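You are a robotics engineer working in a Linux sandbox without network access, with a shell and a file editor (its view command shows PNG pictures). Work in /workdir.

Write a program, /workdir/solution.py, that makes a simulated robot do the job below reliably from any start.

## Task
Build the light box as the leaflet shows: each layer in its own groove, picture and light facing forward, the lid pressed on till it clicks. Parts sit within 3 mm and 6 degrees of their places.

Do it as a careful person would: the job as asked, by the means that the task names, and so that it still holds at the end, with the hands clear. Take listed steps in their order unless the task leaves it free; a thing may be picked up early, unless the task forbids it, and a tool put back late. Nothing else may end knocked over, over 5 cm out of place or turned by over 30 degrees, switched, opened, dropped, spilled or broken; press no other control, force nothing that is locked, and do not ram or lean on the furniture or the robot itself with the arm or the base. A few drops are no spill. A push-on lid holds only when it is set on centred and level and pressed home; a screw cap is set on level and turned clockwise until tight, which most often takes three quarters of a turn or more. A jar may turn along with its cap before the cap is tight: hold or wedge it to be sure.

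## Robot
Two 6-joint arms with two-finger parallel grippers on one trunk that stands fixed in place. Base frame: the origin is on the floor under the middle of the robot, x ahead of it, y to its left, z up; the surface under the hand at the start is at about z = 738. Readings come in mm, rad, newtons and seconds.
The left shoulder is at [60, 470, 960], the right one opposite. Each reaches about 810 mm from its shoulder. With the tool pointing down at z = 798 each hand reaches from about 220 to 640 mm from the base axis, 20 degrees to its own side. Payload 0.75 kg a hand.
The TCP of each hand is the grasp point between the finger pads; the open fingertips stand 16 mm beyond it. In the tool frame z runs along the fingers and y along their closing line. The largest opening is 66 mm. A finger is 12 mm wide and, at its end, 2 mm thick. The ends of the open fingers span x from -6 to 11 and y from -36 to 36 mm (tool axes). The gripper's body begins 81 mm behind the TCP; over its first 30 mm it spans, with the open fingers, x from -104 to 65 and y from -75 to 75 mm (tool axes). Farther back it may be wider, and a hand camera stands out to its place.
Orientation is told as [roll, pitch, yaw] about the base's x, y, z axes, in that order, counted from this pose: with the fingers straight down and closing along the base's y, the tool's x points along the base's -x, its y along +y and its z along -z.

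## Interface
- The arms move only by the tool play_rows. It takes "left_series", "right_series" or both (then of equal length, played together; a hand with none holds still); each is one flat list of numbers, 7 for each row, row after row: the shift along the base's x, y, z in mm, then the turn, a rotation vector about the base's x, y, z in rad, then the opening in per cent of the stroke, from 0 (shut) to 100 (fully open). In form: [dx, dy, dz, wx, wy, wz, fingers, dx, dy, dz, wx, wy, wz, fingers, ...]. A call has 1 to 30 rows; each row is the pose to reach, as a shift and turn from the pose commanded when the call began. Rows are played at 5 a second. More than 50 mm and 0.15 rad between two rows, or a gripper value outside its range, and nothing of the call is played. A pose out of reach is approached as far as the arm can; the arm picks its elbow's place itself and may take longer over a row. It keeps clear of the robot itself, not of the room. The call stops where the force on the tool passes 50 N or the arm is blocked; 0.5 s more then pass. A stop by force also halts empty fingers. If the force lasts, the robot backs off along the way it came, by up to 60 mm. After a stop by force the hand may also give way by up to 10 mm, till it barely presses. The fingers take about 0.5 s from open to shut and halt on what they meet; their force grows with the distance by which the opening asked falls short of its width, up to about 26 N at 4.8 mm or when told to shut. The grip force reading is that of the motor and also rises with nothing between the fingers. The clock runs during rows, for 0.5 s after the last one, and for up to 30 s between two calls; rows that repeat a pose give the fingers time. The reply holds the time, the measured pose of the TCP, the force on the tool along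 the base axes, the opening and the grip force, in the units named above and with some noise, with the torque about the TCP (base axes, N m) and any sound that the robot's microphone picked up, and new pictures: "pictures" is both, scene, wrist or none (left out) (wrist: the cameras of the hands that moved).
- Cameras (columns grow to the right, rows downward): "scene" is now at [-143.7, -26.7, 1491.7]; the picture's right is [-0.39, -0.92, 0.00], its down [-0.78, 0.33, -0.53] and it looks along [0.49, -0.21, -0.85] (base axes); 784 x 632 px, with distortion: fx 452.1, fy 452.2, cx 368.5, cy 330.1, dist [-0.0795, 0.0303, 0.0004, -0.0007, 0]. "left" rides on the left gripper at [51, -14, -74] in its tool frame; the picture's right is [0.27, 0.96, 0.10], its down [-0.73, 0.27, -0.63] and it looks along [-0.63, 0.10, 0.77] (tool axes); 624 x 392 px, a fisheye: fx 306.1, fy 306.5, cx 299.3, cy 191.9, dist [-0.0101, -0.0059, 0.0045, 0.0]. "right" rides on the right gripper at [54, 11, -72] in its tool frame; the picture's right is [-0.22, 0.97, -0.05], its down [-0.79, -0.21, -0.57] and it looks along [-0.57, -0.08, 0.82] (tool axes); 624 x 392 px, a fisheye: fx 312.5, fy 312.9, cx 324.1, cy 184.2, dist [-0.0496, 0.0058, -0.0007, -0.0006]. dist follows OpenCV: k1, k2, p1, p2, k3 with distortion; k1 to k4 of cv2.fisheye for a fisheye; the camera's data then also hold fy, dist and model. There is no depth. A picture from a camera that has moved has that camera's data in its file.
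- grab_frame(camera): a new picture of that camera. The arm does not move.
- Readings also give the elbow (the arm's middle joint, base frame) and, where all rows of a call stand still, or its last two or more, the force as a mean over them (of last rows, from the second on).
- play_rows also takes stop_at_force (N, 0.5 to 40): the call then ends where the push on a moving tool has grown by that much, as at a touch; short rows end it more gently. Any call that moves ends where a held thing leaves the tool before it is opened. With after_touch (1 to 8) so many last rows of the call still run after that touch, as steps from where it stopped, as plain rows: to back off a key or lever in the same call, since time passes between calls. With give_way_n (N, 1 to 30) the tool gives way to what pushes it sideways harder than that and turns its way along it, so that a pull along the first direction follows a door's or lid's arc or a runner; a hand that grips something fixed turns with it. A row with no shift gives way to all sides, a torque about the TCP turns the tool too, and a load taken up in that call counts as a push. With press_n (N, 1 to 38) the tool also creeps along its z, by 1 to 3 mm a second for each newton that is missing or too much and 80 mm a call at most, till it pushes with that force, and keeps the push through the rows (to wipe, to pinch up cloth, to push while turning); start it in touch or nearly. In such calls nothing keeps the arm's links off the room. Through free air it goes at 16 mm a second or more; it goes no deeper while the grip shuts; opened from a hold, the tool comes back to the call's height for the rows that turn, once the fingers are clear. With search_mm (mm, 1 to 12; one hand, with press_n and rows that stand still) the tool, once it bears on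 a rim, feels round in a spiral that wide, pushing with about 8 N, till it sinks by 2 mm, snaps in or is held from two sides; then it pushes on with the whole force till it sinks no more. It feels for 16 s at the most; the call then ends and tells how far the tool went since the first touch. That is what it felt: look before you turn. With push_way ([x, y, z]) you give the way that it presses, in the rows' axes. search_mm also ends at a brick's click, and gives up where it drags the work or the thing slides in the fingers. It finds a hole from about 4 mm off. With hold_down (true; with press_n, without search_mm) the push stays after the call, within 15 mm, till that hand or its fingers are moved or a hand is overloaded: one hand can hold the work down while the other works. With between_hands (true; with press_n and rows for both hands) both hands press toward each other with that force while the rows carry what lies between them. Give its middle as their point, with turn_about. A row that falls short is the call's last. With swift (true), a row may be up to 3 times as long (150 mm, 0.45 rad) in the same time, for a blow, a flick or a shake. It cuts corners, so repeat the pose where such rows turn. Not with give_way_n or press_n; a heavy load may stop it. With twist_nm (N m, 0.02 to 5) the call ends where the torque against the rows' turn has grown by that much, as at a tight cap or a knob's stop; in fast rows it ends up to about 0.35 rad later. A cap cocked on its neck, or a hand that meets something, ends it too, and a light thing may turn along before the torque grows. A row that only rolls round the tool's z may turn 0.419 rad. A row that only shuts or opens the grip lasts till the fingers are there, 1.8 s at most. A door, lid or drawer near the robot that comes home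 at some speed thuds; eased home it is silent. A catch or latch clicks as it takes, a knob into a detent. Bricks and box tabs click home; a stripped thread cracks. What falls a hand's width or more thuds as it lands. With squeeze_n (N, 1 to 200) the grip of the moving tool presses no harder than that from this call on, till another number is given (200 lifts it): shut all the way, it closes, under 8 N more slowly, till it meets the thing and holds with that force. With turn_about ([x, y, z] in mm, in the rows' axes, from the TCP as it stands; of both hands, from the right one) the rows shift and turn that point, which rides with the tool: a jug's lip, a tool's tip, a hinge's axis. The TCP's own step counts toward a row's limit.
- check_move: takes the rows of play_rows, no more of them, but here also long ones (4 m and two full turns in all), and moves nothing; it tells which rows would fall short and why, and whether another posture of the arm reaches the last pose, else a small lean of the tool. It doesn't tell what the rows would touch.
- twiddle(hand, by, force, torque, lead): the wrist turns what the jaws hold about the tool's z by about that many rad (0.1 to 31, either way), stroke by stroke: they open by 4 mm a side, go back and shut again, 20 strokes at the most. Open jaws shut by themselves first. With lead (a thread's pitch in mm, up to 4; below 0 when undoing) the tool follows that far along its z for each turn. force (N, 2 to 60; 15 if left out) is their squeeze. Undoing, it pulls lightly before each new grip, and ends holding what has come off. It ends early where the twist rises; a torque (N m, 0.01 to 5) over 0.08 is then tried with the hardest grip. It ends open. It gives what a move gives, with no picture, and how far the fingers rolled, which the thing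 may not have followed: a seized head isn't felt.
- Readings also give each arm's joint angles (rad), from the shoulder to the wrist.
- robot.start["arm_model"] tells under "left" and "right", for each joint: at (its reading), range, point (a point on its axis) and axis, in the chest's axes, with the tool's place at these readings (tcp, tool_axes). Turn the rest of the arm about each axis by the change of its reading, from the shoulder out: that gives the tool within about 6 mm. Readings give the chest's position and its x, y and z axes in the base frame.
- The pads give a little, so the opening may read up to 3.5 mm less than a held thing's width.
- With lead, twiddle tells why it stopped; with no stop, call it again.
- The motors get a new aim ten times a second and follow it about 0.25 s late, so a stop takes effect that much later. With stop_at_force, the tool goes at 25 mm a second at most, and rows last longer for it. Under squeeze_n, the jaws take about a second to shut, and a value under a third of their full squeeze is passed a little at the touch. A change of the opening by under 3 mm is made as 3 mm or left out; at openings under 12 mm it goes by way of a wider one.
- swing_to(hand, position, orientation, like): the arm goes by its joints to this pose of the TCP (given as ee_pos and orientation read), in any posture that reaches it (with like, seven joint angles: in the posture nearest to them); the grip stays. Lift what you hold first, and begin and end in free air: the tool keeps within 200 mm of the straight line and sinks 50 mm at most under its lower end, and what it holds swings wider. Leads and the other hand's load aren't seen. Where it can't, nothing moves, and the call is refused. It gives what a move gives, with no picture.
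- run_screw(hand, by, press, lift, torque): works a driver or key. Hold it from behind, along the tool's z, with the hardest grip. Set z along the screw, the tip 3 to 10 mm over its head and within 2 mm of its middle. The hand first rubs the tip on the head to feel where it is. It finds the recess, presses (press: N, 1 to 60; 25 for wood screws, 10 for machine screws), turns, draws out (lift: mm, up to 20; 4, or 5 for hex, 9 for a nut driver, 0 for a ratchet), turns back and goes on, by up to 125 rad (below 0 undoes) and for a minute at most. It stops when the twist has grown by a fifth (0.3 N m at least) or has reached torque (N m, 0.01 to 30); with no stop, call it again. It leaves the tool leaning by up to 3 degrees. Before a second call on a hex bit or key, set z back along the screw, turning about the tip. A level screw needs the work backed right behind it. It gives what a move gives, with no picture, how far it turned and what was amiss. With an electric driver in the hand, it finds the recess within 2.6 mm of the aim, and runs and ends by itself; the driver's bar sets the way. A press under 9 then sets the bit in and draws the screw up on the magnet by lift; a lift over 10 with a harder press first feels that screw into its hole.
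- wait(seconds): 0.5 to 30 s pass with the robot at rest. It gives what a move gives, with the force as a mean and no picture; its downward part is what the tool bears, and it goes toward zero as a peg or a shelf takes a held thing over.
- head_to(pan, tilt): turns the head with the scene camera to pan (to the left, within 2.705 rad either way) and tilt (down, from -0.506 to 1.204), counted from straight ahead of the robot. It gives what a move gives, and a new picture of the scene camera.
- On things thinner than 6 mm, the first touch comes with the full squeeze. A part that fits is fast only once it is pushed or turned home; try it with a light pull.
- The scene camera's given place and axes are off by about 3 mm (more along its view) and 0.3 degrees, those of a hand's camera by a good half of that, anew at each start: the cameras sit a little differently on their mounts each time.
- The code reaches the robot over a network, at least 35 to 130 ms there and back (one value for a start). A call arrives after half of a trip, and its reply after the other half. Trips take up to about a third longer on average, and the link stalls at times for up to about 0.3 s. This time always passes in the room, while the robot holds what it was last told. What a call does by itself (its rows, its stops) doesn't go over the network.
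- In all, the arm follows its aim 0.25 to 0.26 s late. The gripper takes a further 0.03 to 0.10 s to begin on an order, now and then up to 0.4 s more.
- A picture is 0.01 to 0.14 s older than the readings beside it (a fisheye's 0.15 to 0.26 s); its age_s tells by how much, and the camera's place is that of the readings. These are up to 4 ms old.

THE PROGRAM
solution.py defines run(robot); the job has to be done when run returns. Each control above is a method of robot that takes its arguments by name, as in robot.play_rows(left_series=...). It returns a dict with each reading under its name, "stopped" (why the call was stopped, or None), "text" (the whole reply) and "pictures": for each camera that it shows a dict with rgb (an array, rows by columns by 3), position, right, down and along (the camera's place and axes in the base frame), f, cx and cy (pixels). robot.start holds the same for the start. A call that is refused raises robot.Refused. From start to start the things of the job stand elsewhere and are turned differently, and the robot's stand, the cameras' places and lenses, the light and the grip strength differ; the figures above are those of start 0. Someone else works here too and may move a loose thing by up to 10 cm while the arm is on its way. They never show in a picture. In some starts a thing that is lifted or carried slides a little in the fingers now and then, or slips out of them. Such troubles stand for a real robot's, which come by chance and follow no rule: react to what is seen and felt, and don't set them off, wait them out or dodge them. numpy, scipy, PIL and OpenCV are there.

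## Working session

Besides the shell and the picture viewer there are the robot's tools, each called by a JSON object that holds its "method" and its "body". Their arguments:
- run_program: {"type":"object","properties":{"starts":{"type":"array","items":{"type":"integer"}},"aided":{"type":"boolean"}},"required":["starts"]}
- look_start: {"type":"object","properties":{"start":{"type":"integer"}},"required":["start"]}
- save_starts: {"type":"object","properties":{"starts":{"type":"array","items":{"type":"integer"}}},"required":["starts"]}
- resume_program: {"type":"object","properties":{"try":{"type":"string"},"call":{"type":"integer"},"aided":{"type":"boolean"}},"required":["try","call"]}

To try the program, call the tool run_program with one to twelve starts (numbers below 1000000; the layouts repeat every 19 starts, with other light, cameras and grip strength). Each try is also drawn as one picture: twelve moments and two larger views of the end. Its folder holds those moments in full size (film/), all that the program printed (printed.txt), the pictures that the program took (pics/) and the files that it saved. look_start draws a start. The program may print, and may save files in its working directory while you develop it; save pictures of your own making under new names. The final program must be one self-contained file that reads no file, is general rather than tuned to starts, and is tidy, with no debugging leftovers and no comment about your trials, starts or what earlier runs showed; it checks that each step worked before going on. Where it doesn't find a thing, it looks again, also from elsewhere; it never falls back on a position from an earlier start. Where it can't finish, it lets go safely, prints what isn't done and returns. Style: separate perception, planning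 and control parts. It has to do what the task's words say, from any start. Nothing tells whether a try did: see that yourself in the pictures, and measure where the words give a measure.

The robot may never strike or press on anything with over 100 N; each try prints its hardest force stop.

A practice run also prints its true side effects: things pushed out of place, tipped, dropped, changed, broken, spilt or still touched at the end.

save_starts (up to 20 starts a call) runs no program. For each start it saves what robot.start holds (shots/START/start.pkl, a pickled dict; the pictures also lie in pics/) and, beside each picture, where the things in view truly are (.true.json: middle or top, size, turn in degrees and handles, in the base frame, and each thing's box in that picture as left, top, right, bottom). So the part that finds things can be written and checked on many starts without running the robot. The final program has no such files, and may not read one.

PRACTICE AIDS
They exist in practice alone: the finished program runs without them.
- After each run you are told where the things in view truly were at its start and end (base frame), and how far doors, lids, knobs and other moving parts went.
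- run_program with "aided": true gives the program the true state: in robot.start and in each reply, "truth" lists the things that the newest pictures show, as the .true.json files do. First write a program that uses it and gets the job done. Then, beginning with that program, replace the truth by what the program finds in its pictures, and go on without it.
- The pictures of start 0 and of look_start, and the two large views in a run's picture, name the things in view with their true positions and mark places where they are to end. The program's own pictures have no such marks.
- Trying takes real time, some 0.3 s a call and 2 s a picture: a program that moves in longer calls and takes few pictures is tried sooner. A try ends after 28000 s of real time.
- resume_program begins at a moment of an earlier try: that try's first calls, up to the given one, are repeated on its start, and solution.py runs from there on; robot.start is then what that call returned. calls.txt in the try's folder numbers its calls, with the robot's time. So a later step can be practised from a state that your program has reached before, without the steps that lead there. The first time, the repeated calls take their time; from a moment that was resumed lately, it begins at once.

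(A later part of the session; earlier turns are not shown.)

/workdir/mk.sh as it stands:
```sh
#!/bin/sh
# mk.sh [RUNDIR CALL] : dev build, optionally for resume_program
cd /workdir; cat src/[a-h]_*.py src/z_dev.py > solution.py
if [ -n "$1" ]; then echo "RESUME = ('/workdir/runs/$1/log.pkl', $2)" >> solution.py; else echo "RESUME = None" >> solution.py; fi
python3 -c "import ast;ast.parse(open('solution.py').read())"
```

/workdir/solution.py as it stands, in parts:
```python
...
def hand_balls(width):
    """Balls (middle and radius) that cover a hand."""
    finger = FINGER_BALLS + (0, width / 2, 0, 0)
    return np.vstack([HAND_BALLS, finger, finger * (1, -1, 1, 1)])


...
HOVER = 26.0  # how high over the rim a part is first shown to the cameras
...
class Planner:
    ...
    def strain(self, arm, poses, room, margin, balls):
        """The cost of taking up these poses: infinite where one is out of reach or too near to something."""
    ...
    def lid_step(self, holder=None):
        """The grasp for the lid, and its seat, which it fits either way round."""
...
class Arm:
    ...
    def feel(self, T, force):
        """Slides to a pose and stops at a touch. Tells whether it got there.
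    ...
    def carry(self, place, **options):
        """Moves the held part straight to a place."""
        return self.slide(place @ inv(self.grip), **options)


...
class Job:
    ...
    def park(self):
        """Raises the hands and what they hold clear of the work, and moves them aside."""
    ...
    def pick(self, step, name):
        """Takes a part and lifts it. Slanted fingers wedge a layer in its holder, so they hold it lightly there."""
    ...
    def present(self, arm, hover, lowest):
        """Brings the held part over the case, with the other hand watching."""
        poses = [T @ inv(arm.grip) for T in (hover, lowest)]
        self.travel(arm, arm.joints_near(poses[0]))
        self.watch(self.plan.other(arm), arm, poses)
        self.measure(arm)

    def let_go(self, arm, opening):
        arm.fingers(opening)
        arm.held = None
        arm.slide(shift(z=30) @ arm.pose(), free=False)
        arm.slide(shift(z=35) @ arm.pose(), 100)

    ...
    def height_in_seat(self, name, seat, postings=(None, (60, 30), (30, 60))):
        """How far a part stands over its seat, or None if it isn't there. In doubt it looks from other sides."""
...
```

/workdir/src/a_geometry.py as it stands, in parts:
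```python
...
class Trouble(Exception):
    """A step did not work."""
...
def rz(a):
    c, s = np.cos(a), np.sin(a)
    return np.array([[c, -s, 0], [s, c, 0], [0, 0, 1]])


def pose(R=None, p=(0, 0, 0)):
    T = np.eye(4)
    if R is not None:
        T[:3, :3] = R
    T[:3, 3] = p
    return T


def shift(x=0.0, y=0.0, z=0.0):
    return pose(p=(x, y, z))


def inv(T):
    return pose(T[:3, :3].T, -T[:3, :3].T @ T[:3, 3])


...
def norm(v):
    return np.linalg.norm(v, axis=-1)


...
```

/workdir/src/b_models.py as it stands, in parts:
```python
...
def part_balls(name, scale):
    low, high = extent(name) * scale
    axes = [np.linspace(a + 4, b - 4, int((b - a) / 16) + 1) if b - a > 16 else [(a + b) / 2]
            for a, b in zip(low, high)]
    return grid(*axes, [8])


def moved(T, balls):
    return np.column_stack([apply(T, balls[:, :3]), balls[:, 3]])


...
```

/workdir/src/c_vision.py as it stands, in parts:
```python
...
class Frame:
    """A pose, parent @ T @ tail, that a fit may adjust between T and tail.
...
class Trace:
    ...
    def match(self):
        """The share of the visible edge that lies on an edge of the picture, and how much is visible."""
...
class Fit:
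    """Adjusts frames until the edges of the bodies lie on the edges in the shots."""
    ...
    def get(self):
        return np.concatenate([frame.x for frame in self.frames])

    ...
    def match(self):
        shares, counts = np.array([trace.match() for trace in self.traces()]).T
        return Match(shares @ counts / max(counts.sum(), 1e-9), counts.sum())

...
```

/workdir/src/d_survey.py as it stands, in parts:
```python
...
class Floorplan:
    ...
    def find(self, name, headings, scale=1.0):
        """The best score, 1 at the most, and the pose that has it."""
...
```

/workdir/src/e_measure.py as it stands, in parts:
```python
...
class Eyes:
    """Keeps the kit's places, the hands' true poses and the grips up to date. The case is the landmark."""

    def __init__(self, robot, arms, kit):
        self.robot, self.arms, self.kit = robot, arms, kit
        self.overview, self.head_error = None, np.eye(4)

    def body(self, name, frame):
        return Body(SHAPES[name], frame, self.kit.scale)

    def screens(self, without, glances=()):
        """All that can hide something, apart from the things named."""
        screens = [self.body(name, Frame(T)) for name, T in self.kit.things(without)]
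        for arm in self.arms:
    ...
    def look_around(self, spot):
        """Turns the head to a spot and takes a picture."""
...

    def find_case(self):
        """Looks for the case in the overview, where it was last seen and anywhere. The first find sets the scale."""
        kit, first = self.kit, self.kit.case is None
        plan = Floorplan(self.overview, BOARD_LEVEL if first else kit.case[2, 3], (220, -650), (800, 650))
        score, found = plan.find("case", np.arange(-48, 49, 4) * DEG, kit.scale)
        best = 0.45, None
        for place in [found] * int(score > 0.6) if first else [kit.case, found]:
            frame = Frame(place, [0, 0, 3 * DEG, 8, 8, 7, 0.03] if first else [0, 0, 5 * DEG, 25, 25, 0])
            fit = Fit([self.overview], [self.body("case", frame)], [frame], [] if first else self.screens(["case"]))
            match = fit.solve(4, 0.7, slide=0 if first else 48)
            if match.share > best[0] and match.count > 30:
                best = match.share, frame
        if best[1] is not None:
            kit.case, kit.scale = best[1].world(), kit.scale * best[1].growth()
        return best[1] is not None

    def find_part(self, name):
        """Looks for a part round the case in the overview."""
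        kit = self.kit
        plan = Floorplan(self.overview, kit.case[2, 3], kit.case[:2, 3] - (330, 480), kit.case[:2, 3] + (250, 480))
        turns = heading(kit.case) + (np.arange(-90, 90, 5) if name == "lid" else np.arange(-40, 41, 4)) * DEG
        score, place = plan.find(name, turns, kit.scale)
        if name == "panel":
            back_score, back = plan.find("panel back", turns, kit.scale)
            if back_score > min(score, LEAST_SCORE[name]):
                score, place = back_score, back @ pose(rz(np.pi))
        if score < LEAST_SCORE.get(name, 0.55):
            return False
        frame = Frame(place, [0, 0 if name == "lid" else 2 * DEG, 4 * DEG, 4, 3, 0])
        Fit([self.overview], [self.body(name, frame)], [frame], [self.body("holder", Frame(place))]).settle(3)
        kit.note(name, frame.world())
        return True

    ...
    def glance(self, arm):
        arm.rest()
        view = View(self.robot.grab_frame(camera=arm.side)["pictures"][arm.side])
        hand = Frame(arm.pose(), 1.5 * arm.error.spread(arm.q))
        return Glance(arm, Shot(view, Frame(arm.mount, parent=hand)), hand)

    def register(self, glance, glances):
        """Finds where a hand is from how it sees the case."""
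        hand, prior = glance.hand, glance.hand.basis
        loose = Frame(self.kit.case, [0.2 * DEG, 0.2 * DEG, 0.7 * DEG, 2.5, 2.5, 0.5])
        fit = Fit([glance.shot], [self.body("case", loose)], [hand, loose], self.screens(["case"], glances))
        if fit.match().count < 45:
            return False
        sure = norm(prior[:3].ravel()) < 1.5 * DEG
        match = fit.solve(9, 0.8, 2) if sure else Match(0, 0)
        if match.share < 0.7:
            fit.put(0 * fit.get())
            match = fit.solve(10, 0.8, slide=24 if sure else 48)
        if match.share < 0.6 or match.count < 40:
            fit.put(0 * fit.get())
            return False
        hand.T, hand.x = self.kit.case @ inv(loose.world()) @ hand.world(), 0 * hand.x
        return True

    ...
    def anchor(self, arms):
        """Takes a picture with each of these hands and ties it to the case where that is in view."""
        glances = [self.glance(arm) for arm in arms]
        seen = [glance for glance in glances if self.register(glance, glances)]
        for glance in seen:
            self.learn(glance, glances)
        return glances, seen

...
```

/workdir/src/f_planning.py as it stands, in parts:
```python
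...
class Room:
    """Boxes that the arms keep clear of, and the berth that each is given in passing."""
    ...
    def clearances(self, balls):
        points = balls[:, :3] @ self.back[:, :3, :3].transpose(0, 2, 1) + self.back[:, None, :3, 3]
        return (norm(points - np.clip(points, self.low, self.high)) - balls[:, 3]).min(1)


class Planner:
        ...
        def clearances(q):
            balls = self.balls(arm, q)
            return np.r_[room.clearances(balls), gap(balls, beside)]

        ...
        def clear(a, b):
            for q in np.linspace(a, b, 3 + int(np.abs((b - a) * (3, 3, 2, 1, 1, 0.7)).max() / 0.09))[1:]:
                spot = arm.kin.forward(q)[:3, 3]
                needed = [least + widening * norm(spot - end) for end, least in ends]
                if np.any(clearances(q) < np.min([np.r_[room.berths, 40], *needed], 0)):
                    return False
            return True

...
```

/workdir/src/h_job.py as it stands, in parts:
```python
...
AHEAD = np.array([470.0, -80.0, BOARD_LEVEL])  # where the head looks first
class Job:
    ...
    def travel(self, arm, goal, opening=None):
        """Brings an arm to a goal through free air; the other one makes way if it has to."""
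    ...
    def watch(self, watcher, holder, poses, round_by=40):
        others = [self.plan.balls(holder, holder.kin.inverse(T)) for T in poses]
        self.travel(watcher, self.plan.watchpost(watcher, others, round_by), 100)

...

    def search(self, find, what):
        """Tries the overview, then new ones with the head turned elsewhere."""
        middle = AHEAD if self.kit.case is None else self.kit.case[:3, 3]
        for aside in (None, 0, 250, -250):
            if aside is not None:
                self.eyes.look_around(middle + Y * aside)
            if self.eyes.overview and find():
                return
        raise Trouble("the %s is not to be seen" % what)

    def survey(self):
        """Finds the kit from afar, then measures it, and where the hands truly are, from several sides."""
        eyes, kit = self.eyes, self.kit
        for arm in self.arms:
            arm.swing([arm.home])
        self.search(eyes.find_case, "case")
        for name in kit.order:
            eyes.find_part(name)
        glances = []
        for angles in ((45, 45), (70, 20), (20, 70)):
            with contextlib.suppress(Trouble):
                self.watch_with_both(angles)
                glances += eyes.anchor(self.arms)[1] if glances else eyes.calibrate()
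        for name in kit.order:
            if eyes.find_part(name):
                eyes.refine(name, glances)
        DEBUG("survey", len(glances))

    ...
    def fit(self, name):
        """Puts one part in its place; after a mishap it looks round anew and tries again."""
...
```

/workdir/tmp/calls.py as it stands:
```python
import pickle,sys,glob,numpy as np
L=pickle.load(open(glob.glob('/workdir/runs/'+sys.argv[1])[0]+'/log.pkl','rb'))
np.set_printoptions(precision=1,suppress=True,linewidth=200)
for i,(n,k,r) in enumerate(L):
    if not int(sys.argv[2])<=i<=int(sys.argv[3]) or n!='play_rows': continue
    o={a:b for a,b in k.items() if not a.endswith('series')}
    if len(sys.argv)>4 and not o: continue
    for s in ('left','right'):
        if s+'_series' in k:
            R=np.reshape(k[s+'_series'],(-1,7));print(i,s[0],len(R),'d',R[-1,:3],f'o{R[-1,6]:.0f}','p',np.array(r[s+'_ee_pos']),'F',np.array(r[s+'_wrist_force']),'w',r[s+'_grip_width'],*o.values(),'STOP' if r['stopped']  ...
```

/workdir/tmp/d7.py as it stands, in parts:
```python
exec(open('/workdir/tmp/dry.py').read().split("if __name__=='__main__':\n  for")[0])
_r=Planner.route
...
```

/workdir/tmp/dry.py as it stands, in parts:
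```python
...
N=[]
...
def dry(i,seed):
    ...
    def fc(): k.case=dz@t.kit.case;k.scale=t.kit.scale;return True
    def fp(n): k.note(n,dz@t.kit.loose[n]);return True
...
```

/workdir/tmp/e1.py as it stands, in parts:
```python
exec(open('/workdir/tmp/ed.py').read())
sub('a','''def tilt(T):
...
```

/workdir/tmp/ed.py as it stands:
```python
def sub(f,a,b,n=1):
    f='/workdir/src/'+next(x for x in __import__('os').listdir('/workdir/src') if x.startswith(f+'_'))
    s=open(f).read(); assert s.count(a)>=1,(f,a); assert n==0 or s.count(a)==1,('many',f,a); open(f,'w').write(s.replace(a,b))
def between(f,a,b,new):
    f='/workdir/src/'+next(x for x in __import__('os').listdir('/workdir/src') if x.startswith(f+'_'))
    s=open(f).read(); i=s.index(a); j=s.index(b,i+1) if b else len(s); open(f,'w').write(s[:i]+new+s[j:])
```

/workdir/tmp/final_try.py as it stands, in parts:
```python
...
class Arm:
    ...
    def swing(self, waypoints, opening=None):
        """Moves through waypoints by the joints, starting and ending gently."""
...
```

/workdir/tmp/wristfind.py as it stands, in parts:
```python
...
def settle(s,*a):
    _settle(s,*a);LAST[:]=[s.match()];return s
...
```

```bash
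cd /workdir && cat > tmp/e2.py <<'EOF'
exec(open('/workdir/tmp/ed.py').read())
sub('e','''        Fit([self.overview], [self.body(name, frame)], [frame], [self.body("holder", Frame(place))]).settle(3)
        kit.note''','''        fit = Fit([self.overview], [self.body(name, frame)], [frame], [self.body("holder", Frame(place))])
        if fit.settle(3).match().share < 0.5:
            return False
        kit.note''')
sub('e','''        if match.share < 0.6 or match.count < 40:
''','''        if match.share < 0.6 or match.count < 40 or norm(fit.get()) > self.MOST_SURPRISE:
''')
sub('e','''The case is the landmark."""

''','''The case is the landmark."""

    MOST_SURPRISE = 6.5  # standard deviations; a case that is seen farther off than this has been moved

''')
sub('e','''    def find_case(self):''','''    def look_from(self, arm):
        """Takes the overview with the camera of a hand."""
        (glance,), _ = self.anchor([arm])
        self.overview = glance.shot

    def find_case(self):''')
between('h','    def search(self','    def survey(self','''    def search(self, find, what):
        """Tries the overview, then new ones with the head turned elsewhere, then the views from the hands."""
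        middle = AHEAD if self.kit.case is None else self.kit.case[:3, 3]
        for aside in (None, 0, 250, -250):
            if aside is not None:
                self.eyes.look_around(middle + Y * aside)
            if self.eyes.overview and find():
                return
        for arm, other in () if self.kit.case is None else itertools.permutations(self.arms):
            self.travel(other, other.home)
            self.watch(arm, other, [other.read], 20)
            self.eyes.look_from(arm)
            if find():
                return
        raise Trouble("the %s is not to be seen" % what)

''')
EOF
python3 tmp/e2.py; cat tmp/plan.py tmp/dry.py
```

```text
exec(open('tmp/dbg.py').read())
class R0:
    class Refused(Exception): pass
    def __init__(s,i): s.start=pickle.load(open(f'shots/{i}/start.pkl','rb'))
def desc(st):
    g=st.grasp.pose;lean=np.arctan2(-g[1,2],-g[2,2])/DEG
    return f"{st.arm.side[0].upper()}(y{g[1,3]:.0f} z{g[2,3]:.0f} l{lean:.0f}{'^' if st.grasp.way@g[:3,0]>=0 else 'v'}{' s%.0f'%(sl/DEG) if (sl := least_slant(st.arm, st.place, st.grasp)) else ''})"
def truth_job(i):
    j=Job(R0(i));T=shot_truth(i);k=j.kit;k.scale=T['hill layer']['size'][0]/134
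    k.case=tpose(T[TN['case']]) if TN['case'] in T else tpose(T['hill layer'])@shift(-77*k.scale,181*k.scale)
    for n in k.order: k.note(n,tpose(T[TN[n]]))
    return j
if __name__=='__main__':
  for i in map(int,sys.argv[1:]):
    j=truth_job(i);k=j.kit;out=[];t0=time.time()
    for g,n in enumerate(k.order[:-1]):
        try: out.append(n[:2]+':'+''.join(desc(s) for s in j.plan.layer_steps(n,g)))
        except Trouble: out.append(n+' FAIL')
        del k.loose[n];k.seated[n]=g
    try: s,seat=j.plan.lid_step();out.append(f'lid {s.arm.side[0]} {tilt(s.grasp.pose@pose(rx(np.pi)))/DEG:.0f}')
    except Trouble: out.append('lid FAIL')
    print(i,*out,round(time.time()-t0))
"""dry.py [seeds]: kinematic dry run of the whole job on all layouts, eyes stubbed"""
exec(open('/workdir/tmp/plan.py').read().split("if __name__")[0])
import traceback
N=[]
def DEBUG(*a):
    if a[0] in('TROUBLE','no way','stopped'): N.append(' '.join(map(str,a))+'@'+'<'.join(f.name for f in traceback.extract_stack()[-3:-6:-1]))
def dry(i,seed):
    rs=np.random.default_rng(seed*100+i)
    t=truth_job(i);j=Job(R0(i));k=j.kit;dz=shift(z=rs.uniform(740,758)-t.kit.case[2,3]);rows=[0];low=[1e9,None]
    for a in j.arms:
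        E=untwist(rs.normal(size=6)*([.03]*3+[4]*3));a.error.mean=lambda q,E=E:E
        def play(path,opening=None,free=True,a=a,**o):
            a.opening=a.opening if opening is None else opening;a.width=max(a.opening*.66,a.width if a.held else 0)
            rows[0]+=len(path)+5;a.q=np.array(path[-1]);a.read=a.kin.forward(a.q);return True
        def fingers(opening,a=a,**o):
            a.opening=opening;n=sys._getframe(1).f_locals.get('name');a.width=opening*.66 or (21 if n=='lid' else THICKNESS.get(n,0))
        def command(aims,a=a,**o): a.text='snap';a.clicked=True
        a.play=play;a.fingers=fingers;a.rest=lambda:None;a.command=command
    e=j.eyes
    def fc(): k.case=dz@t.kit.case;k.scale=t.kit.scale;return True
    def fp(n): k.note(n,dz@t.kit.loose[n]);return True
    def la(s): e.overview=1
    e.find_case=fc;e.find_part=fp;e.look_around=la;e.calibrate=lambda:[1];e.anchor=lambda a:([1],[1]);e.refine=lambda *a:None;e.read_leaflet=lambda *a:True
    e.sight=lambda arm,n,p,s:p@untwist(rs.normal(size=6)*np.array(s.spread)*.4)
    e.gauge=lambda h,w:h.pose()@h.grip;e.inspect=lambda n,s:0.
    N.clear()
    import io,contextlib
    b=io.StringIO()
    with contextlib.redirect_stdout(b): j.build()
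    return b.getvalue().strip(),rows[0]//5
if __name__=='__main__':
  for seed in map(int,sys.argv[1].split(',')):
    S=[]
    for i in map(int,sys.argv[2:]) if len(sys.argv)>2 else range(19):
        o,s=dry(i,seed);S.append(s)
        if N or 'built' not in o: print(seed,i,o,N[:5])
    print(seed,S)
```

```bash
cd /workdir && cat > tmp/lidmoves.py <<'EOF'
"""displaced lids: plan + routes (dry), and how much of the lid the head sees"""
src=open('/workdir/tmp/dry.py').read().split("if __name__=='__main__':\n  for")[0]
src=src.replace("    N.clear()\n","""    N.clear()
    L0=t.kit.loose['lid'];del t.kit.loose['lid'];hold=dict(t.kit.holders);t.kit.loose.clear();room=Room(t.kit,t.arms)
    for _ in range(999):
        a=rs.uniform(0,7);d=rs.uniform(55,100);P=shift(d*np.cos(a),d*np.sin(a))@L0@pose(rz(rs.uniform(-.6,.6)))
        if room.clearances(moved(shift(z=6)@P,part_balls('lid',t.kit.scale))).min()>0 and (inv(t.kit.case)@P)[0,3]>-210*t.kit.scale: break
    t.kit.loose['lid']=P;INFO[:]=[P[:2,3].round(),(inv(t.kit.case)@P)[:2,3].round()]
    def survey():
        for a in j.arms: a.swing([a.home])
        fc();fp('lid');k.holders={n:dz@T for n,T in hold.items()};k.seated={n:g for g,n in enumerate(k.order[:-1])}
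    j.survey=survey
""")
INFO=[];exec(src)
xs=[]
for i in range(int(sys.argv[1]),19,2):
    for seed in range(12):
        o,s=dry(i,seed);xs.append(INFO[0][0])
        if N or 'built' not in o: print(seed,i,INFO,o,N[:2])
print(np.sort(xs)[:12],len(xs))
EOF
export OMP_NUM_THREADS=1; timeout 560 python3 tmp/lidmoves.py 0 & timeout 560 python3 tmp/lidmoves.py 1; wait
```

```text
Traceback (most recent call last):
Traceback (most recent call last):
  File "/workdir/tmp/lidmoves.py", line 18, in <module>
    o,s=dry(i,seed);xs.append(INFO[0][0])
        ~~~^^^^^^^^
  File "/workdir/tmp/lidmoves.py", line 18, in <module>
    o,s=dry(i,seed);xs.append(INFO[0][0])
        ~~~^^^^^^^^
  File "<string>", line 38, in dry
  File "<string>", line 38, in dry
  File "/workdir/src/h_job.py", line 388, in build
    self.fit(name)
    ~~~~~~~~^^^^^^
  File "/workdir/src/h_job.py", line 388, in build
    self.fit(name)
    ~~~~~~~~^^^^^^
  File "/workdir/src/h_job.py", line 363, in fit
    self.recover(name, groove)
    ~~~~~~~~~~~~^^^^^^^^^^^^^^
  File "/workdir/src/h_job.py", line 363, in fit
    self.recover(name, groove)
    ~~~~~~~~~~~~^^^^^^^^^^^^^^
  File "/workdir/src/h_job.py", line 348, in recover
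    if not stands_free():
           ~~~~~~~~~~~^^
  File "/workdir/src/h_job.py", line 348, in recover
    if not stands_free():
           ~~~~~~~~~~~^^
  File "/workdir/src/h_job.py", line 343, in stands_free
    if self.eyes.find_part(name) and kit.in_case(kit.loose[name]):
       ~~~~~~~~~~~~~~~~~~~^^^^^^
  File "/workdir/src/h_job.py", line 343, in stands_free
    if self.eyes.find_part(name) and kit.in_case(kit.loose[name]):
       ~~~~~~~~~~~~~~~~~~~^^^^^^
  File "<string>", line 21, in fp
  File "<string>", line 21, in fp
KeyError: 'panel'
KeyError: 'panel'
```

```bash
cd /workdir && sed -i "s/for g,n in enumerate(k.order\[:-1\])}/for g,n in enumerate(k.order[:-1])};k.order=['lid']/" tmp/lidmoves.py; export OMP_NUM_THREADS=1; timeout 560 python3 tmp/lidmoves.py 0 & timeout 560 python3 tmp/lidmoves.py 1; wait
```

```text
[224. 224. 225. 228. 228. 232. 234. 234. 234. 239. 239. 240.] 108
[208. 212. 222. 222. 232. 234. 237. 240. 242. 243. 246. 246.] 120
```

```bash
cd /workdir && cat > tmp/inject.py <<'EOF'

# fault injection (dev only)
_fit = Job.fit
def fit(self, name):
    kit = self.kit
    if not hasattr(self, 'rs'):
        self.rs = np.random.default_rng(int(self.robot.start['pictures']['scene']['rgb'].sum()))
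        self.mode = self.rs.choice(['blind', 'tamp', 'giveup', 'plain'], p=[.33, .27, .25, .15]); self.victim = self.rs.choice(kit.order[:-1])
        print('MODE', self.mode, self.victim)
    rs = self.rs
    if self.mode == 'giveup' and name == self.victim:
        def thread(arm, seat, rim):
            self.present(arm, seat @ shift(z=rim + HOVER), seat); raise Trouble('injected')
        self.thread = thread
    if self.mode == 'tamp' and name in (self.victim, 'lid'):
        def once(n, seat, *a):
            del self.height_in_seat; self.height_in_seat(n, seat, [(60, 30)]); return 5.0
        self.height_in_seat = once
    if name == 'lid' and self.mode != 'tamp':
        L0 = kit.loose['lid']; room = Room(kit, self.arms, ['lid']); self.plan.attempt = 0
        step, _ = self.plan.lid_step(); self.pick(step, 'lid'); arm = step.arm
        for _ in range(999):
            a = rs.uniform(0, 7); d = rs.uniform(60, 100); P = shift(d * np.cos(a), d * np.sin(a)) @ L0 @ pose(rz(rs.uniform(-.5, .5)))
            if (room.clearances(moved(shift(z=6) @ P, part_balls('lid', kit.scale))).min() > 0 and (inv(kit.case) @ P)[0, 3] > -205 * kit.scale
                    and self.plan.strain(arm, [P @ inv(arm.grip)], room, 10, hand_balls(30)) < 2): break
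        print('lid put at', P[:2, 3], (inv(kit.case) @ P)[:2, 3], 'by', d)
        arm.carry(shift(z=60) @ P); arm.feel(P @ inv(arm.grip), 10); self.let_go(arm, 75); self.park(); kit.loose['lid'] = L0
        if self.mode == 'blind':
            fp = self.eyes.find_part
            self.eyes.find_part = lambda n: self.eyes.overview.view.fisheye and fp(n)
    return _fit(self, name)
Job.fit = fit
EOF
./mk.sh && cat tmp/inject.py >> solution.py
```

```text
(no output)
```

{"method": "run_program", "body": {"starts": [38000,38019,38017,38036,38005,38011,38012,38013,38006,38002,38016,38018]}}

```text
start 38000: the program ran to its end; ended at 648 s after 371 calls; force stops 0; side effects: none; picture: runs/022_start38000/film.png
truly, at the start (base frame, mm): fir tree layer middle [327.0, -45.0, 797.0], turned -104.0 degrees; light panel middle [515.0, -53.0, 797.0], turned 81.0 degrees; stag layer middle [452.0, 41.0, 797.0], turned -105.0 degrees; hill layer middle [435.0, -448.0, 797.0], turned -105.0 degrees; clear pane middle [238.0, -397.0, 797.0], turned -105.0 degrees; night sky layer middle [304.0, -532.0, 797.0], turned -105.0 degrees; light box lid middle [278.0, -233.0, 761.0], turned 84.0 degrees; hand wheel middle [646.0, 621.0, 774.0], turned 167.0 degrees; top plate middle [620.0, 481.0, 760.0], turned -105.0 degrees; light box case middle [408.0, -253.0, 803.0], turned -105.0 degrees; grey project board middle [366.0, -243.0, 751.0], turned -105.0 degrees; press parts board middle [699.0, 524.0, 756.0], turned -105.0 degrees; light box leaflet middle [635.0, -508.0, 875.0], turned -99.0 degrees; black thumb nut middle [730.0, 594.0, 754.0], turned -105.0 degrees; pressure block middle [711.0, 395.0, 758.0], turned -63.0 degrees
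truly, at the end (base frame, mm): fir tree layer middle [401.0, -252.0, 807.0], turned -105.0 degrees; stag layer middle [390.0, -249.0, 807.0], turned -105.0 degrees; hill layer middle [412.0, -255.0, 807.0], turned -105.0 degrees; clear pane middle [379.0, -245.0, 807.0], turned -105.0 degrees; light box lid middle [408.0, -253.0, 867.0], turned 75.0 degrees; light box leaflet middle [635.0, -508.0, 875.0], turned -99.0 degrees; light box case middle [408.0, -253.0, 803.0], turned -105.0 degrees
MODE tamp hill
The light box is built.
calls 372 pics 84 real 677 cpu 29

start 38019: the program ran to its end; ended at 656 s after 387 calls; force stops 0; side effects: none; picture: runs/022_start38019/film.png
truly, at the start (base frame, mm): fir tree layer middle [327.0, -45.0, 797.0], turned -104.0 degrees; light panel middle [515.0, -53.0, 797.0], turned 81.0 degrees; stag layer middle [452.0, 41.0, 797.0], turned -105.0 degrees; hill layer middle [435.0, -448.0, 797.0], turned -105.0 degrees; clear pane middle [238.0, -397.0, 797.0], turned -105.0 degrees; night sky layer middle [304.0, -532.0, 797.0], turned -105.0 degrees; light box lid middle [278.0, -233.0, 761.0], turned 84.0 degrees; top plate middle [620.0, 481.0, 760.0], turned -105.0 degrees; hand wheel middle [646.0, 621.0, 774.0], turned 167.0 degrees; light box case middle [408.0, -253.0, 803.0], turned -105.0 degrees; light box leaflet middle [635.0, -508.0, 875.0], turned -99.0 degrees; press parts board middle [699.0, 524.0, 756.0], turned -105.0 degrees; grey project board middle [366.0, -243.0, 751.0], turned -105.0 degrees; black thumb nut middle [730.0, 594.0, 754.0], turned -105.0 degrees; pressure block middle [711.0, 395.0, 758.0], turned -63.0 degrees; foil roll middle [762.0, 444.0,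 771.0], turned 165.0 degrees
truly, at the end (base frame, mm): fir tree layer middle [402.0, -251.0, 807.0], turned -105.0 degrees; stag layer middle [390.0, -249.0, 807.0], turned -105.0 degrees; hill layer middle [412.0, -254.0, 807.0], turned -105.0 degrees; clear pane middle [379.0, -246.0, 807.0], turned -105.0 degrees; light box lid middle [408.0, -253.0, 867.0], turned 75.0 degrees; light box leaflet middle [635.0, -508.0, 875.0], turned -99.0 degrees; light box case middle [408.0, -253.0, 803.0], turned -105.0 degrees
MODE blind stag
lid put at [ 271.9 -171. ] [-151.1   46.7] by 62.96172207690049
The light box is built.
calls 388 pics 87 real 658 cpu 30

start 38017: the program ran to its end; ended at 363 s after 180 calls; force stops 0; side effects: none; picture: runs/022_start38017/film.png
truly, at the start (base frame, mm): fir tree layer middle [326.0, 4.0, 797.0], turned -104.0 degrees; light panel middle [520.0, -5.0, 797.0], turned 79.0 degrees; stag layer middle [454.0, 94.0, 797.0], turned -103.0 degrees; hill layer middle [444.0, -406.0, 797.0], turned -104.0 degrees; clear pane middle [237.0, -357.0, 797.0], turned -103.0 degrees; night sky layer middle [313.0, -496.0, 797.0], turned -103.0 degrees; light box lid middle [284.0, -171.0, 760.0], turned 81.0 degrees; top plate middle [604.0, 530.0, 759.0], turned -103.0 degrees; light box case middle [410.0, -207.0, 803.0], turned -103.0 degrees; hand wheel middle [628.0, 675.0, 773.0], turned 166.0 degrees; light box leaflet middle [654.0, -395.0, 869.0], turned -104.0 degrees; grey project board middle [367.0, -197.0, 750.0], turned -103.0 degrees; press parts board middle [685.0, 575.0, 754.0], turned -103.0 degrees; pressure block middle [669.0, 452.0, 757.0], turned -98.0 degrees; black thumb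 nut middle [716.0, 649.0, 752.0], turned -103.0 degrees; foil roll middle [753.0, 494.0, 770.0], turned 167.0 degrees
truly, at the end (base frame, mm): fir tree layer middle [326.0, 4.0, 797.0], turned -104.0 degrees; light panel middle [440.0, -214.0, 806.0], turned -103.0 degrees; stag layer middle [454.0, 94.0, 797.0], turned -103.0 degrees; hill layer middle [444.0, -406.0, 797.0], turned -104.0 degrees; clear pane middle [237.0, -357.0, 797.0], turned -103.0 degrees; night sky layer middle [426.0, -212.0, 806.0], turned -104.0 degrees; light box lid middle [284.0, -171.0, 760.0], turned 81.0 degrees; top plate middle [604.0, 530.0, 759.0], turned -103.0 degrees
MODE giveup night
Not fitted: night, hill, fir, stag, pane, lid (night: injected)
The hands are not parked (it has slipped out of the fingers)
calls 181 pics 38 real 362 cpu 26

start 38036: the program ran to its end; ended at 646 s after 319 calls; force stops 0; side effects: none; picture: runs/022_start38036/film.png
truly, at the start (base frame, mm): fir tree layer middle [326.0, 4.0, 797.0], turned -104.0 degrees; light panel middle [520.0, -5.0, 797.0], turned 79.0 degrees; stag layer middle [454.0, 94.0, 797.0], turned -103.0 degrees; hill layer middle [444.0, -406.0, 797.0], turned -104.0 degrees; clear pane middle [237.0, -357.0, 797.0], turned -103.0 degrees; night sky layer middle [313.0, -496.0, 797.0], turned -103.0 degrees; light box lid middle [284.0, -171.0, 760.0], turned 81.0 degrees; top plate middle [604.0, 530.0, 759.0], turned -103.0 degrees; hand wheel middle [628.0, 675.0, 773.0], turned 166.0 degrees; light box case middle [410.0, -207.0, 803.0], turned -103.0 degrees; grey project board middle [367.0, -197.0, 750.0], turned -103.0 degrees; press parts board middle [685.0, 575.0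, 754.0], turned -103.0 degrees; pressure block middle [669.0, 452.0, 757.0], turned -98.0 degrees; black thumb nut middle [716.0, 649.0, 752.0], turned -103.0 degrees; light box leaflet middle [654.0, -395.0, 869.0], turned -104.0 degrees; foil roll middle [753.0, 494.0, 770.0], turned 167.0 degrees
truly, at the end (base frame, mm): fir tree layer middle [403.0, -206.0, 806.0], turned -104.0 degrees; light panel middle [438.0, -214.0, 806.0], turned -104.0 degrees; stag layer middle [343.0, 117.0, 756.0], turned -58.0 degrees; hill layer middle [414.0, -209.0, 806.0], turned -104.0 degrees; clear pane middle [238.0, -357.0, 797.0], turned -103.0 degrees; night sky layer middle [426.0, -212.0, 806.0], turned -104.0 degrees; light box lid middle [284.0, -171.0, 760.0], turned 81.0 degrees; top plate middle [604.0, 530.0, 759.0], turned -103.0 degrees
MODE giveup stag
Not fitted: stag, pane, lid (stag: injected)
calls 320 pics 66 real 693 cpu 33

start 38005: the program ran to its end; ended at 656 s after 411 calls; force stops 0; side effects: none; picture: runs/022_start38005/film.png
truly, at the start (base frame, mm): fir tree layer middle [322.0, 18.0, 788.0], turned -94.0 degrees; light panel middle [523.0, 41.0, 788.0], turned 86.0 degrees; stag layer middle [429.0, 122.0, 788.0], turned -94.0 degrees; hill layer middle [496.0, -350.0, 788.0], turned -94.0 degrees; clear pane middle [295.0, -335.0, 788.0], turned -94.0 degrees; night sky layer middle [385.0, -454.0, 788.0], turned -94.0 degrees; light box lid middle [298.0, -157.0, 753.0], turned 86.0 degrees; light box case middle [433.0, -168.0, 794.0], turned -94.0 degrees; grey project board middle [391.0, -164.0, 743.0], turned -94.0 degrees; light box leaflet middle [703.0, -332.0, 854.0], turned -103.0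 degrees; blue t-shirt middle [735.0, 100.0, 763.0], its own corners (two of the hem, then the upper outer ends) [[656.0, 101.0, 732.0], [728.0, 104.0, 732.0], [777.0, -2.0, 732.0], [686.0, 180.0, 732.0]], the middle of its top edge [817.0, 71.0, 736.0], 21% lying open
truly, at the end (base frame, mm): fir tree layer middle [427.0, -166.0, 797.0], turned -94.0 degrees; stag layer middle [416.0, -165.0, 797.0], turned -94.0 degrees; hill layer middle [437.0, -167.0, 797.0], turned -94.0 degrees; clear pane middle [404.0, -165.0, 797.0], turned -94.0 degrees; light box lid middle [433.0, -167.0, 856.0], turned 85.0 degrees
MODE blind fir
lid put at [252.2 -67.8] [-183.8   84.5] by 98.34031428850753
The light box is built.
calls 412 pics 93 real 669 cpu 32

start 38011: the program ran to its end; ended at 326 s after 153 calls; force stops 0; side effects: none; picture: runs/022_start38011/film.png
truly, at the start (base frame, mm): fir tree layer middle [335.0, -23.0, 792.0], turned -93.0 degrees; light panel middle [539.0, 4.0, 792.0], turned 87.0 degrees; stag layer middle [441.0, 85.0, 792.0], turned -93.0 degrees; hill layer middle [517.0, -394.0, 792.0], turned -94.0 degrees; clear pane middle [312.0, -382.0, 792.0], turned -93.0 degrees; night sky layer middle [407.0, -502.0, 792.0], turned -93.0 degrees; light box lid middle [296.0, -203.0, 756.0], turned 88.0 degrees; light box case middle [450.0, -210.0, 798.0], turned -93.0 degrees; grey project board middle [408.0, -207.0, 746.0], turned -93.0 degrees; light box leaflet middle [716.0, -399.0, 864.0], turned -94.0 degrees
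truly, at the end (base frame, mm): fir tree layer middle [335.0, -23.0, 792.0], turned -93.0 degrees; light panel middle [292.0, -503.0, 745.0], turned 178.0 degrees; stag layer middle [441.0, 85.0, 792.0], turned -93.0 degrees; hill layer middle [517.0, -394.0, 792.0], turned -94.0 degrees; clear pane middle [312.0, -382.0, 792.0], turned -93.0 degrees; night sky layer middle [407.0, -502.0, 792.0], turned -93.0 degrees; light box lid middle [296.0, -203.0, 756.0], turned 88.0 degrees; top plate middle [521.0, 555.0, 754.0], turned -93.0 degrees; hand wheel middle [519.0, 689.0, 767.0], turned 177.0 degrees; pressure block middle [592.0, 553.0, 752.0], turned -56.0 degrees; press parts board middle [586.0, 609.0, 750.0], turned -93.0 degrees
MODE giveup panel
Not fitted: panel, night, hill, fir, stag, pane, lid (panel: injected)
calls 154 pics 28 real 291 cpu 25

start 38012: the program ran to its end; ended at 388 s after 194 calls; force stops 0; side effects: none; picture: runs/022_start38012/film.png
truly, at the start (base frame, mm): fir tree layer middle [367.0, -48.0, 792.0], turned -105.0 degrees; light panel middle [575.0, -63.0, 792.0], turned 75.0 degrees; stag layer middle [494.0, 38.0, 792.0], turned -105.0 degrees; hill layer middle [474.0, -454.0, 792.0], turned -105.0 degrees; clear pane middle [274.0, -401.0, 792.0], turned -105.0 degrees; night sky layer middle [343.0, -539.0, 792.0], turned -105.0 degrees; light box lid middle [325.0, -211.0, 756.0], turned 92.0 degrees; light box case middle [445.0, -257.0, 798.0], turned -105.0 degrees; hand wheel middle [689.0, 610.0, 767.0], turned 165.0 degrees; grey project board middle [403.0, -246.0, 746.0], turned -105.0 degrees; top plate middle [664.0, 479.0, 753.0], turned -105.0 degrees; light box leaflet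 middle [653.0, -478.0, 871.0], turned -105.0 degrees; press parts board middle [738.0, 519.0, 749.0], turned -105.0 degrees; black thumb nut middle [767.0, 585.0, 748.0], turned -105.0 degrees; pressure block middle [725.0, 401.0, 752.0], turned -65.0 degrees
truly, at the end (base frame, mm): fir tree layer middle [367.0, -48.0, 792.0], turned -105.0 degrees; light panel middle [474.0, -266.0, 802.0], turned -105.0 degrees; stag layer middle [495.0, 38.0, 792.0], turned -105.0 degrees; hill layer middle [474.0, -454.0, 792.0], turned -105.0 degrees; clear pane middle [270.0, -401.0, 792.0], turned -105.0 degrees; night sky layer middle [315.0, -534.0, 757.0], turned -110.0 degrees; light box lid middle [325.0, -211.0, 756.0], turned 92.0 degrees; light box leaflet middle [653.0, -478.0, 871.0], turned -105.0 degrees
MODE giveup night
Not fitted: night, hill, fir, stag, pane, lid (night: injected)
calls 195 pics 36 real 401 cpu 24

start 38013: the program ran to its end; ended at 1030 s after 612 calls; force stops 0; side effects: none; picture: runs/022_start38013/film.png
truly, at the start (base frame, mm): fir tree layer middle [417.0, 181.0, 806.0], turned -80.0 degrees; light panel middle [620.0, 256.0, 806.0], turned 100.0 degrees; stag layer middle [500.0, 316.0, 806.0], turned -80.0 degrees; hill layer middle [692.0, -157.0, 806.0], turned -80.0 degrees; clear pane middle [478.0, -187.0, 806.0], turned -80.0 degrees; night sky layer middle [605.0, -293.0, 806.0], turned -80.0 degrees; light box lid middle [430.0, -4.0, 768.0], turned 77.0 degrees; light box case middle [580.0, 16.0, 812.0], turned -80.0 degrees; grey project board middle [535.0, 9.0, 758.0], turned -80.0 degrees
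truly, at the end (base frame, mm): fir tree layer middle [572.0, 15.0, 816.0], turned -80.0 degrees; stag layer middle [561.0, 14.0, 816.0], turned -80.0 degrees; hill layer middle [584.0, 17.0, 816.0], turned -80.0 degrees; clear pane middle [549.0, 10.0, 816.0], turned -80.0 degrees; light box lid middle [579.0, 16.0, 878.0], turned 100.0 degrees
MODE blind night
lid put at [421.8 -98.3] [-180.3  -83.1] by 93.75021436141559
The light box is built.
calls 613 pics 127 real 1012 cpu 45

start 38006: the program ran to its end; ended at 702 s after 417 calls; force stops 0; side effects: none; picture: runs/022_start38006/film.png
truly, at the start (base frame, mm): fir tree layer middle [351.0, 100.0, 799.0], turned -104.0 degrees; light panel middle [561.0, 89.0, 799.0], turned 77.0 degrees; stag layer middle [474.0, 188.0, 799.0], turned -103.0 degrees; hill layer middle [466.0, -301.0, 799.0], turned -103.0 degrees; clear pane middle [269.0, -254.0, 799.0], turned -103.0 degrees; night sky layer middle [337.0, -388.0, 799.0], turned -103.0 degrees; light box lid middle [312.0, -86.0, 763.0], turned -98.0 degrees; light box case middle [436.0, -107.0, 804.0], turned -103.0 degrees; grey project board middle [394.0, -97.0, 753.0], turned -103.0 degrees
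truly, at the end (base frame, mm): fir tree layer middle [429.0, -105.0, 808.0], turned -103.0 degrees; stag layer middle [418.0, -102.0, 808.0], turned -103.0 degrees; hill layer middle [441.0, -108.0, 808.0], turned -103.0 degrees; clear pane middle [406.0, -99.0, 808.0], turned -103.0 degrees; light box lid middle [435.0, -107.0, 868.0], turned -103.0 degrees
MODE blind hill
lid put at [257.2 -17. ] [-197.    42.9] by 88.30982741725737
The light box is built.
calls 418 pics 94 real 743 cpu 34

start 38002: the program ran to its end; ended at 696 s after 443 calls; force stops 0; side effects: none; picture: runs/022_start38002/film.png
truly, at the start (base frame, mm): fir tree layer middle [317.0, 219.0, 798.0], turned -78.0 degrees; light panel middle [515.0, 302.0, 798.0], turned 102.0 degrees; stag layer middle [392.0, 355.0, 798.0], turned -78.0 degrees; hill layer middle [601.0, -99.0, 798.0], turned -78.0 degrees; clear pane middle [408.0, -134.0, 798.0], turned -80.0 degrees; night sky layer middle [521.0, -237.0, 798.0], turned -78.0 degrees; light box lid middle [353.0, 49.0, 761.0], turned 112.0 degrees; light box case middle [487.0, 66.0, 804.0], turned -78.0 degrees; grey project board middle [444.0, 57.0, 751.0], turned -78.0 degrees
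truly, at the end (base frame, mm): fir tree layer middle [480.0, 65.0, 808.0], turned -78.0 degrees; stag layer middle [469.0, 61.0, 808.0], turned -77.0 degrees; hill layer middle [492.0, 67.0, 808.0], turned -77.0 degrees; clear pane middle [458.0, 59.0, 808.0], turned -78.0 degrees; light box lid middle [487.0, 65.0, 869.0], turned 102.0 degrees
MODE blind fir
lid put at [329.5 -20.9] [-170.4  -50.3] by 71.63132831567981
The light box is built.
calls 444 pics 101 real 765 cpu 40

start 38016: the program ran to its end; ended at 543 s after 349 calls; force stops 0; side effects: none; picture: runs/022_start38016/film.png
truly, at the start (base frame, mm): fir tree layer middle [433.0, 98.0, 791.0], turned -92.0 degrees; light panel middle [640.0, 129.0, 791.0], turned 88.0 degrees; stag layer middle [539.0, 210.0, 791.0], turned -92.0 degrees; hill layer middle [627.0, -276.0, 791.0], turned -92.0 degrees; clear pane middle [417.0, -269.0, 791.0], turned -92.0 degrees; night sky layer middle [518.0, -388.0, 791.0], turned -92.0 degrees; light box lid middle [417.0, -73.0, 755.0], turned -78.0 degrees; light box case middle [555.0, -90.0, 797.0], turned -92.0 degrees; hand wheel middle [596.0, 817.0, 768.0], turned 178.0 degrees; grey project board middle [512.0, -88.0, 745.0], turned -92.0 degrees; top plate middle [601.0, 672.0, 754.0], turned -92.0 degrees; press parts board middle [671.0, 732.0, 749.0], turned -92.0 degrees; black thumb nut middle [686.0, 809.0, 747.0], turned -92.0 degrees; pressure block middle [714.0, 601.0, 752.0], turned -80.0 degrees; foil roll middle [752.0, 666.0, 765.0], turned 178.0 degrees; black thumb nut middle [759.0, 806.0, 747.0], turned -92.0 degrees
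truly, at the end (base frame, mm): fir tree layer middle [548.0, -89.0, 801.0], turned -92.0 degrees; light panel middle [584.0, -91.0, 801.0], turned -92.0 degrees; stag layer middle [537.0, -90.0, 801.0], turned -92.0 degrees; hill layer middle [560.0, -89.0, 801.0], turned -92.0 degrees; clear pane middle [525.0, -88.0, 801.0], turned -92.0 degrees; night sky layer middle [572.0, -91.0, 801.0], turned -92.0 degrees; light box lid middle [410.0, -124.0, 755.0], turned -77.0 degrees; top plate middle [601.0, 672.0, 754.0], turned -92.0 degrees
MODE blind night
Not fitted: lid (the fingers missed it)
calls 350 pics 78 real 556 cpu 26

start 38018: the program ran to its end; ended at 740 s after 441 calls; force stops 1, the hardest at 50 N; side effects: none; picture: runs/022_start38018/film.png
truly, at the start (base frame, mm): fir tree layer middle [359.0, 88.0, 796.0], turned -78.0 degrees; light panel middle [550.0, 168.0, 796.0], turned 102.0 degrees; stag layer middle [431.0, 219.0, 796.0], turned -78.0 degrees; hill layer middle [632.0, -217.0, 796.0], turned -78.0 degrees; clear pane middle [438.0, -260.0, 796.0], turned -78.0 degrees; night sky layer middle [554.0, -350.0, 796.0], turned -78.0 degrees; light box lid middle [396.0, -87.0, 761.0], turned 111.0 degrees; light box case middle [522.0, -59.0, 802.0], turned -78.0 degrees; grey project board middle [481.0, -68.0, 751.0], turned -78.0 degrees
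truly, at the end (base frame, mm): fir tree layer middle [516.0, -59.0, 805.0], turned -78.0 degrees; stag layer middle [505.0, -62.0, 805.0], turned -78.0 degrees; hill layer middle [527.0, -57.0, 805.0], turned -78.0 degrees; clear pane middle [495.0, -65.0, 805.0], turned -78.0 degrees; light box lid middle [523.0, -58.0, 864.0], turned 102.0 degrees; pressure block middle [473.0, 708.0, 757.0], turned -72.0 degrees; press parts board middle [433.0, 766.0, 754.0], turned -78.0 degrees; foil roll middle [519.0, 727.0, 768.0], turned -168.0 degrees
MODE tamp panel
The light box is built.
calls 442 pics 96 real 767 cpu 34
```

```bash
cd /workdir && python3 tmp/audit.py '022*' 5
```

```text
38000 z -0.2 -1.1 0.2 0.0 0.2 0.0 0.3 -0.7 -0.9 miss 15 press 6 8 15 22 8 15 22 29 36 43 50 57 snap #334 moved
     #147 tamp hill
     #296 TROUBLE lid it is not where it was
     #346 tamp lid
38002 z -0.0 -1.0 0.3 0.1 0.1 0.6 None None -0.3 miss 18 press 8 15 snap #429 moved
     #343 TROUBLE lid it is not where it was
38005 z -0.2 -1.9 0.3 0.2 0.3 1.1 None None -1.2 miss 16 press 8 15 snap #399 moved
     #324 TROUBLE lid it is not where it was
38006 z -0.2 -0.6 0.0 0.2 0.2 0.6 None None -0.6 miss 16 press 8 15 snap #405 moved
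     #325 TROUBLE lid it is not where it was
38011 z miss 0 press snap moved
     #48 TROUBLE panel injected
     #65 TROUBLE panel injected
     #84 TROUBLE panel injected
     #101 TROUBLE panel injected
     #117 TROUBLE panel injected
38012 z -0.2 miss 2 press snap moved
     #91 TROUBLE night injected
     #108 TROUBLE night injected
     #125 TROUBLE night injected
     #141 TROUBLE night injected
     #157 TROUBLE night injected
38013 z -0.2 -1.4 0.1 -0.1 0.0 0.6 None None None None None None None None -1.6 miss 14 press 8 15 22 snap #599 moved
     #372 TROUBLE lid it is not where it was
     #421 TROUBLE lid the lid is not to be seen
     #472 TROUBLE lid the lid is not to be seen
     #524 TROUBLE lid the lid is not to be seen
38016 z -0.1 -0.8 0.2 0.1 0.0 0.7 miss 13 press snap moved
38017 z -0.2 miss 2 press snap moved
     #93 TROUBLE night injected
     #109 TROUBLE night injected
     #127 TROUBLE night injected
     #143 TROUBLE night injected
     #158 TROUBLE night injected
38018 z 0.2 -0.1 -1.2 None None 0.2 0.2 -0.0 0.6 -0.6 -1.0 miss 15 press 6 8 15 8 15 22 29 36 snap #408 moved
     #108 tamp panel
     #419 tamp lid
     #428 stops so far: 1, the hardest at 50 N stopped in row 4 (right hand): the force on the tool passed its limit at 50 N 
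     #429 stops so far: 1, the hardest at 50 N
     #430 stops so far: 1, the hardest at 50 N
38019 z -0.2 -0.0 0.3 0.3 0.2 0.4 None None -1.5 miss 14 press 8 15 22 snap #375 moved
     #294 TROUBLE lid it is not where it was
38036 z -0.4 0.3 -0.0 0.2 miss 8 press snap moved
     #216 TROUBLE stag injected
     #232 TROUBLE stag injected
     #248 TROUBLE stag injected
     #264 TROUBLE stag injected
     #279 TROUBLE stag injected
```

```bash
cd /workdir; tail -8 runs/022_start38017/notes.txt | cut -c1-200; python3 tmp/calls.py '022_start38017' 160 180; grep -A12 "plan hill" runs/022_start38018/notes.txt | cut -c1-160
```

```text
#127 TROUBLE night injected
#136 plan night R(y1 z107 l-22^)
#143 TROUBLE night injected
#152 plan night R(y2 z108 l-22^)
#158 TROUBLE night injected
#167 plan night R(y3 z111 l-20^)
#174 TROUBLE night injected
#175 play_rows stopped in row 2 (right hand): the held thing left the tool; the commanded pose is now the measured one
160 r 2 d [-3.5 -2.6 22.9] o0 p [ 424.2 -205.4 1005. ] F [-1.1 -0.4 -9.1] w 2.0 
161 l 24 d [-105.6  596.5   52.4] o100 p [ 279.6  587.7 1049.1] F [10.1  4.1  4.2] w 66.0 
163 r 21 d [-149.1 -380.8   27.6] o0 p [ 280.5 -586.8 1048.7] F [10.9 -4.2  4. ] w 2.0 
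168 r 21 d [153.7 384.  -47.5] o0 p [ 427.9 -205.4  999.3] F [-12.5  -7.7  -3.1] w 2.0 
170 l 27 d [ 163.1 -525.3  -28. ] o100 p [ 440.3   64.  1018.8] F [-8.  16.5 -2.1] w 66.0 
171 l 10 d [-182.9 -178.8  -20.7] o100 p [ 256.6 -112.9  998.7] F [-0.7 22.5  0.6] w 66.0 
175 r 2 d [-2.  -1.7 19.6] o0 p [ 427.7 -204.3 1004.9] F [-1.1 -0.6 -1.2] w 0.0 STOP
176 l 27 d [146.8 639.6  51.9] o100 p [ 410.   524.8 1056.1] F [14.2 -0.2  2. ] w 66.0 
177 l 9 d [-126.4   63.6   -3.1] o100 p [ 280.9  591.5 1056.3] F [10.9  4.4  1.8] w 66.0 
179 r 21 d [-151.7 -383.2   38.2] o0 p [ 281.3 -587.3 1046.7] F [10.7 -4.5  3.2] w 0.0 
#212 plan hill R(y-25 z95 l-40^ s-4)
#225 drawn 0.7 [ 1.4  0.5 17. ] [-4.7 -1.5 -6.5] 1.9
#226 drawn 0.7 [ 1.9  0.8 34.3] [ 5.5  1.4 -6.3] 1.9
#239 miss [0.7 0.4 0.1 2.8] [-0.   0.1  0.   0.6 -0.4  2.8]
#243 miss [ 0.1  0.2  0.5 -6.9] [-0.2 -0.3  0.   0.   0.2 -7.1]
#244 release [-0.  -0.1  0.1  0.8 -0.4 15.9]
#250 seated hill [ 0.2 ]
#250 plan fir R(y0 z93 l-48^)
#265 drawn 0.7 [ 0.6  0.5 11.7] [-1.3 -0.2 -7.2] 1.9
#266 drawn 0.7 [ 0.7  0.6 23.4] [10.5 13.1 -6.3] 1.9
#279 miss [1.4 0.4 0.3 8. ] [ 0.1  0.1 -0.2  1.2 -0.4  7.9]
#283 miss [ 1.1  0.1  0.1 -5.6] [-0.  -0.2 -0.2  0.9  0.1 -5.7]
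#284 release [ 0.2 -0.4 -0.1  2.  -0.1 16.2]
```

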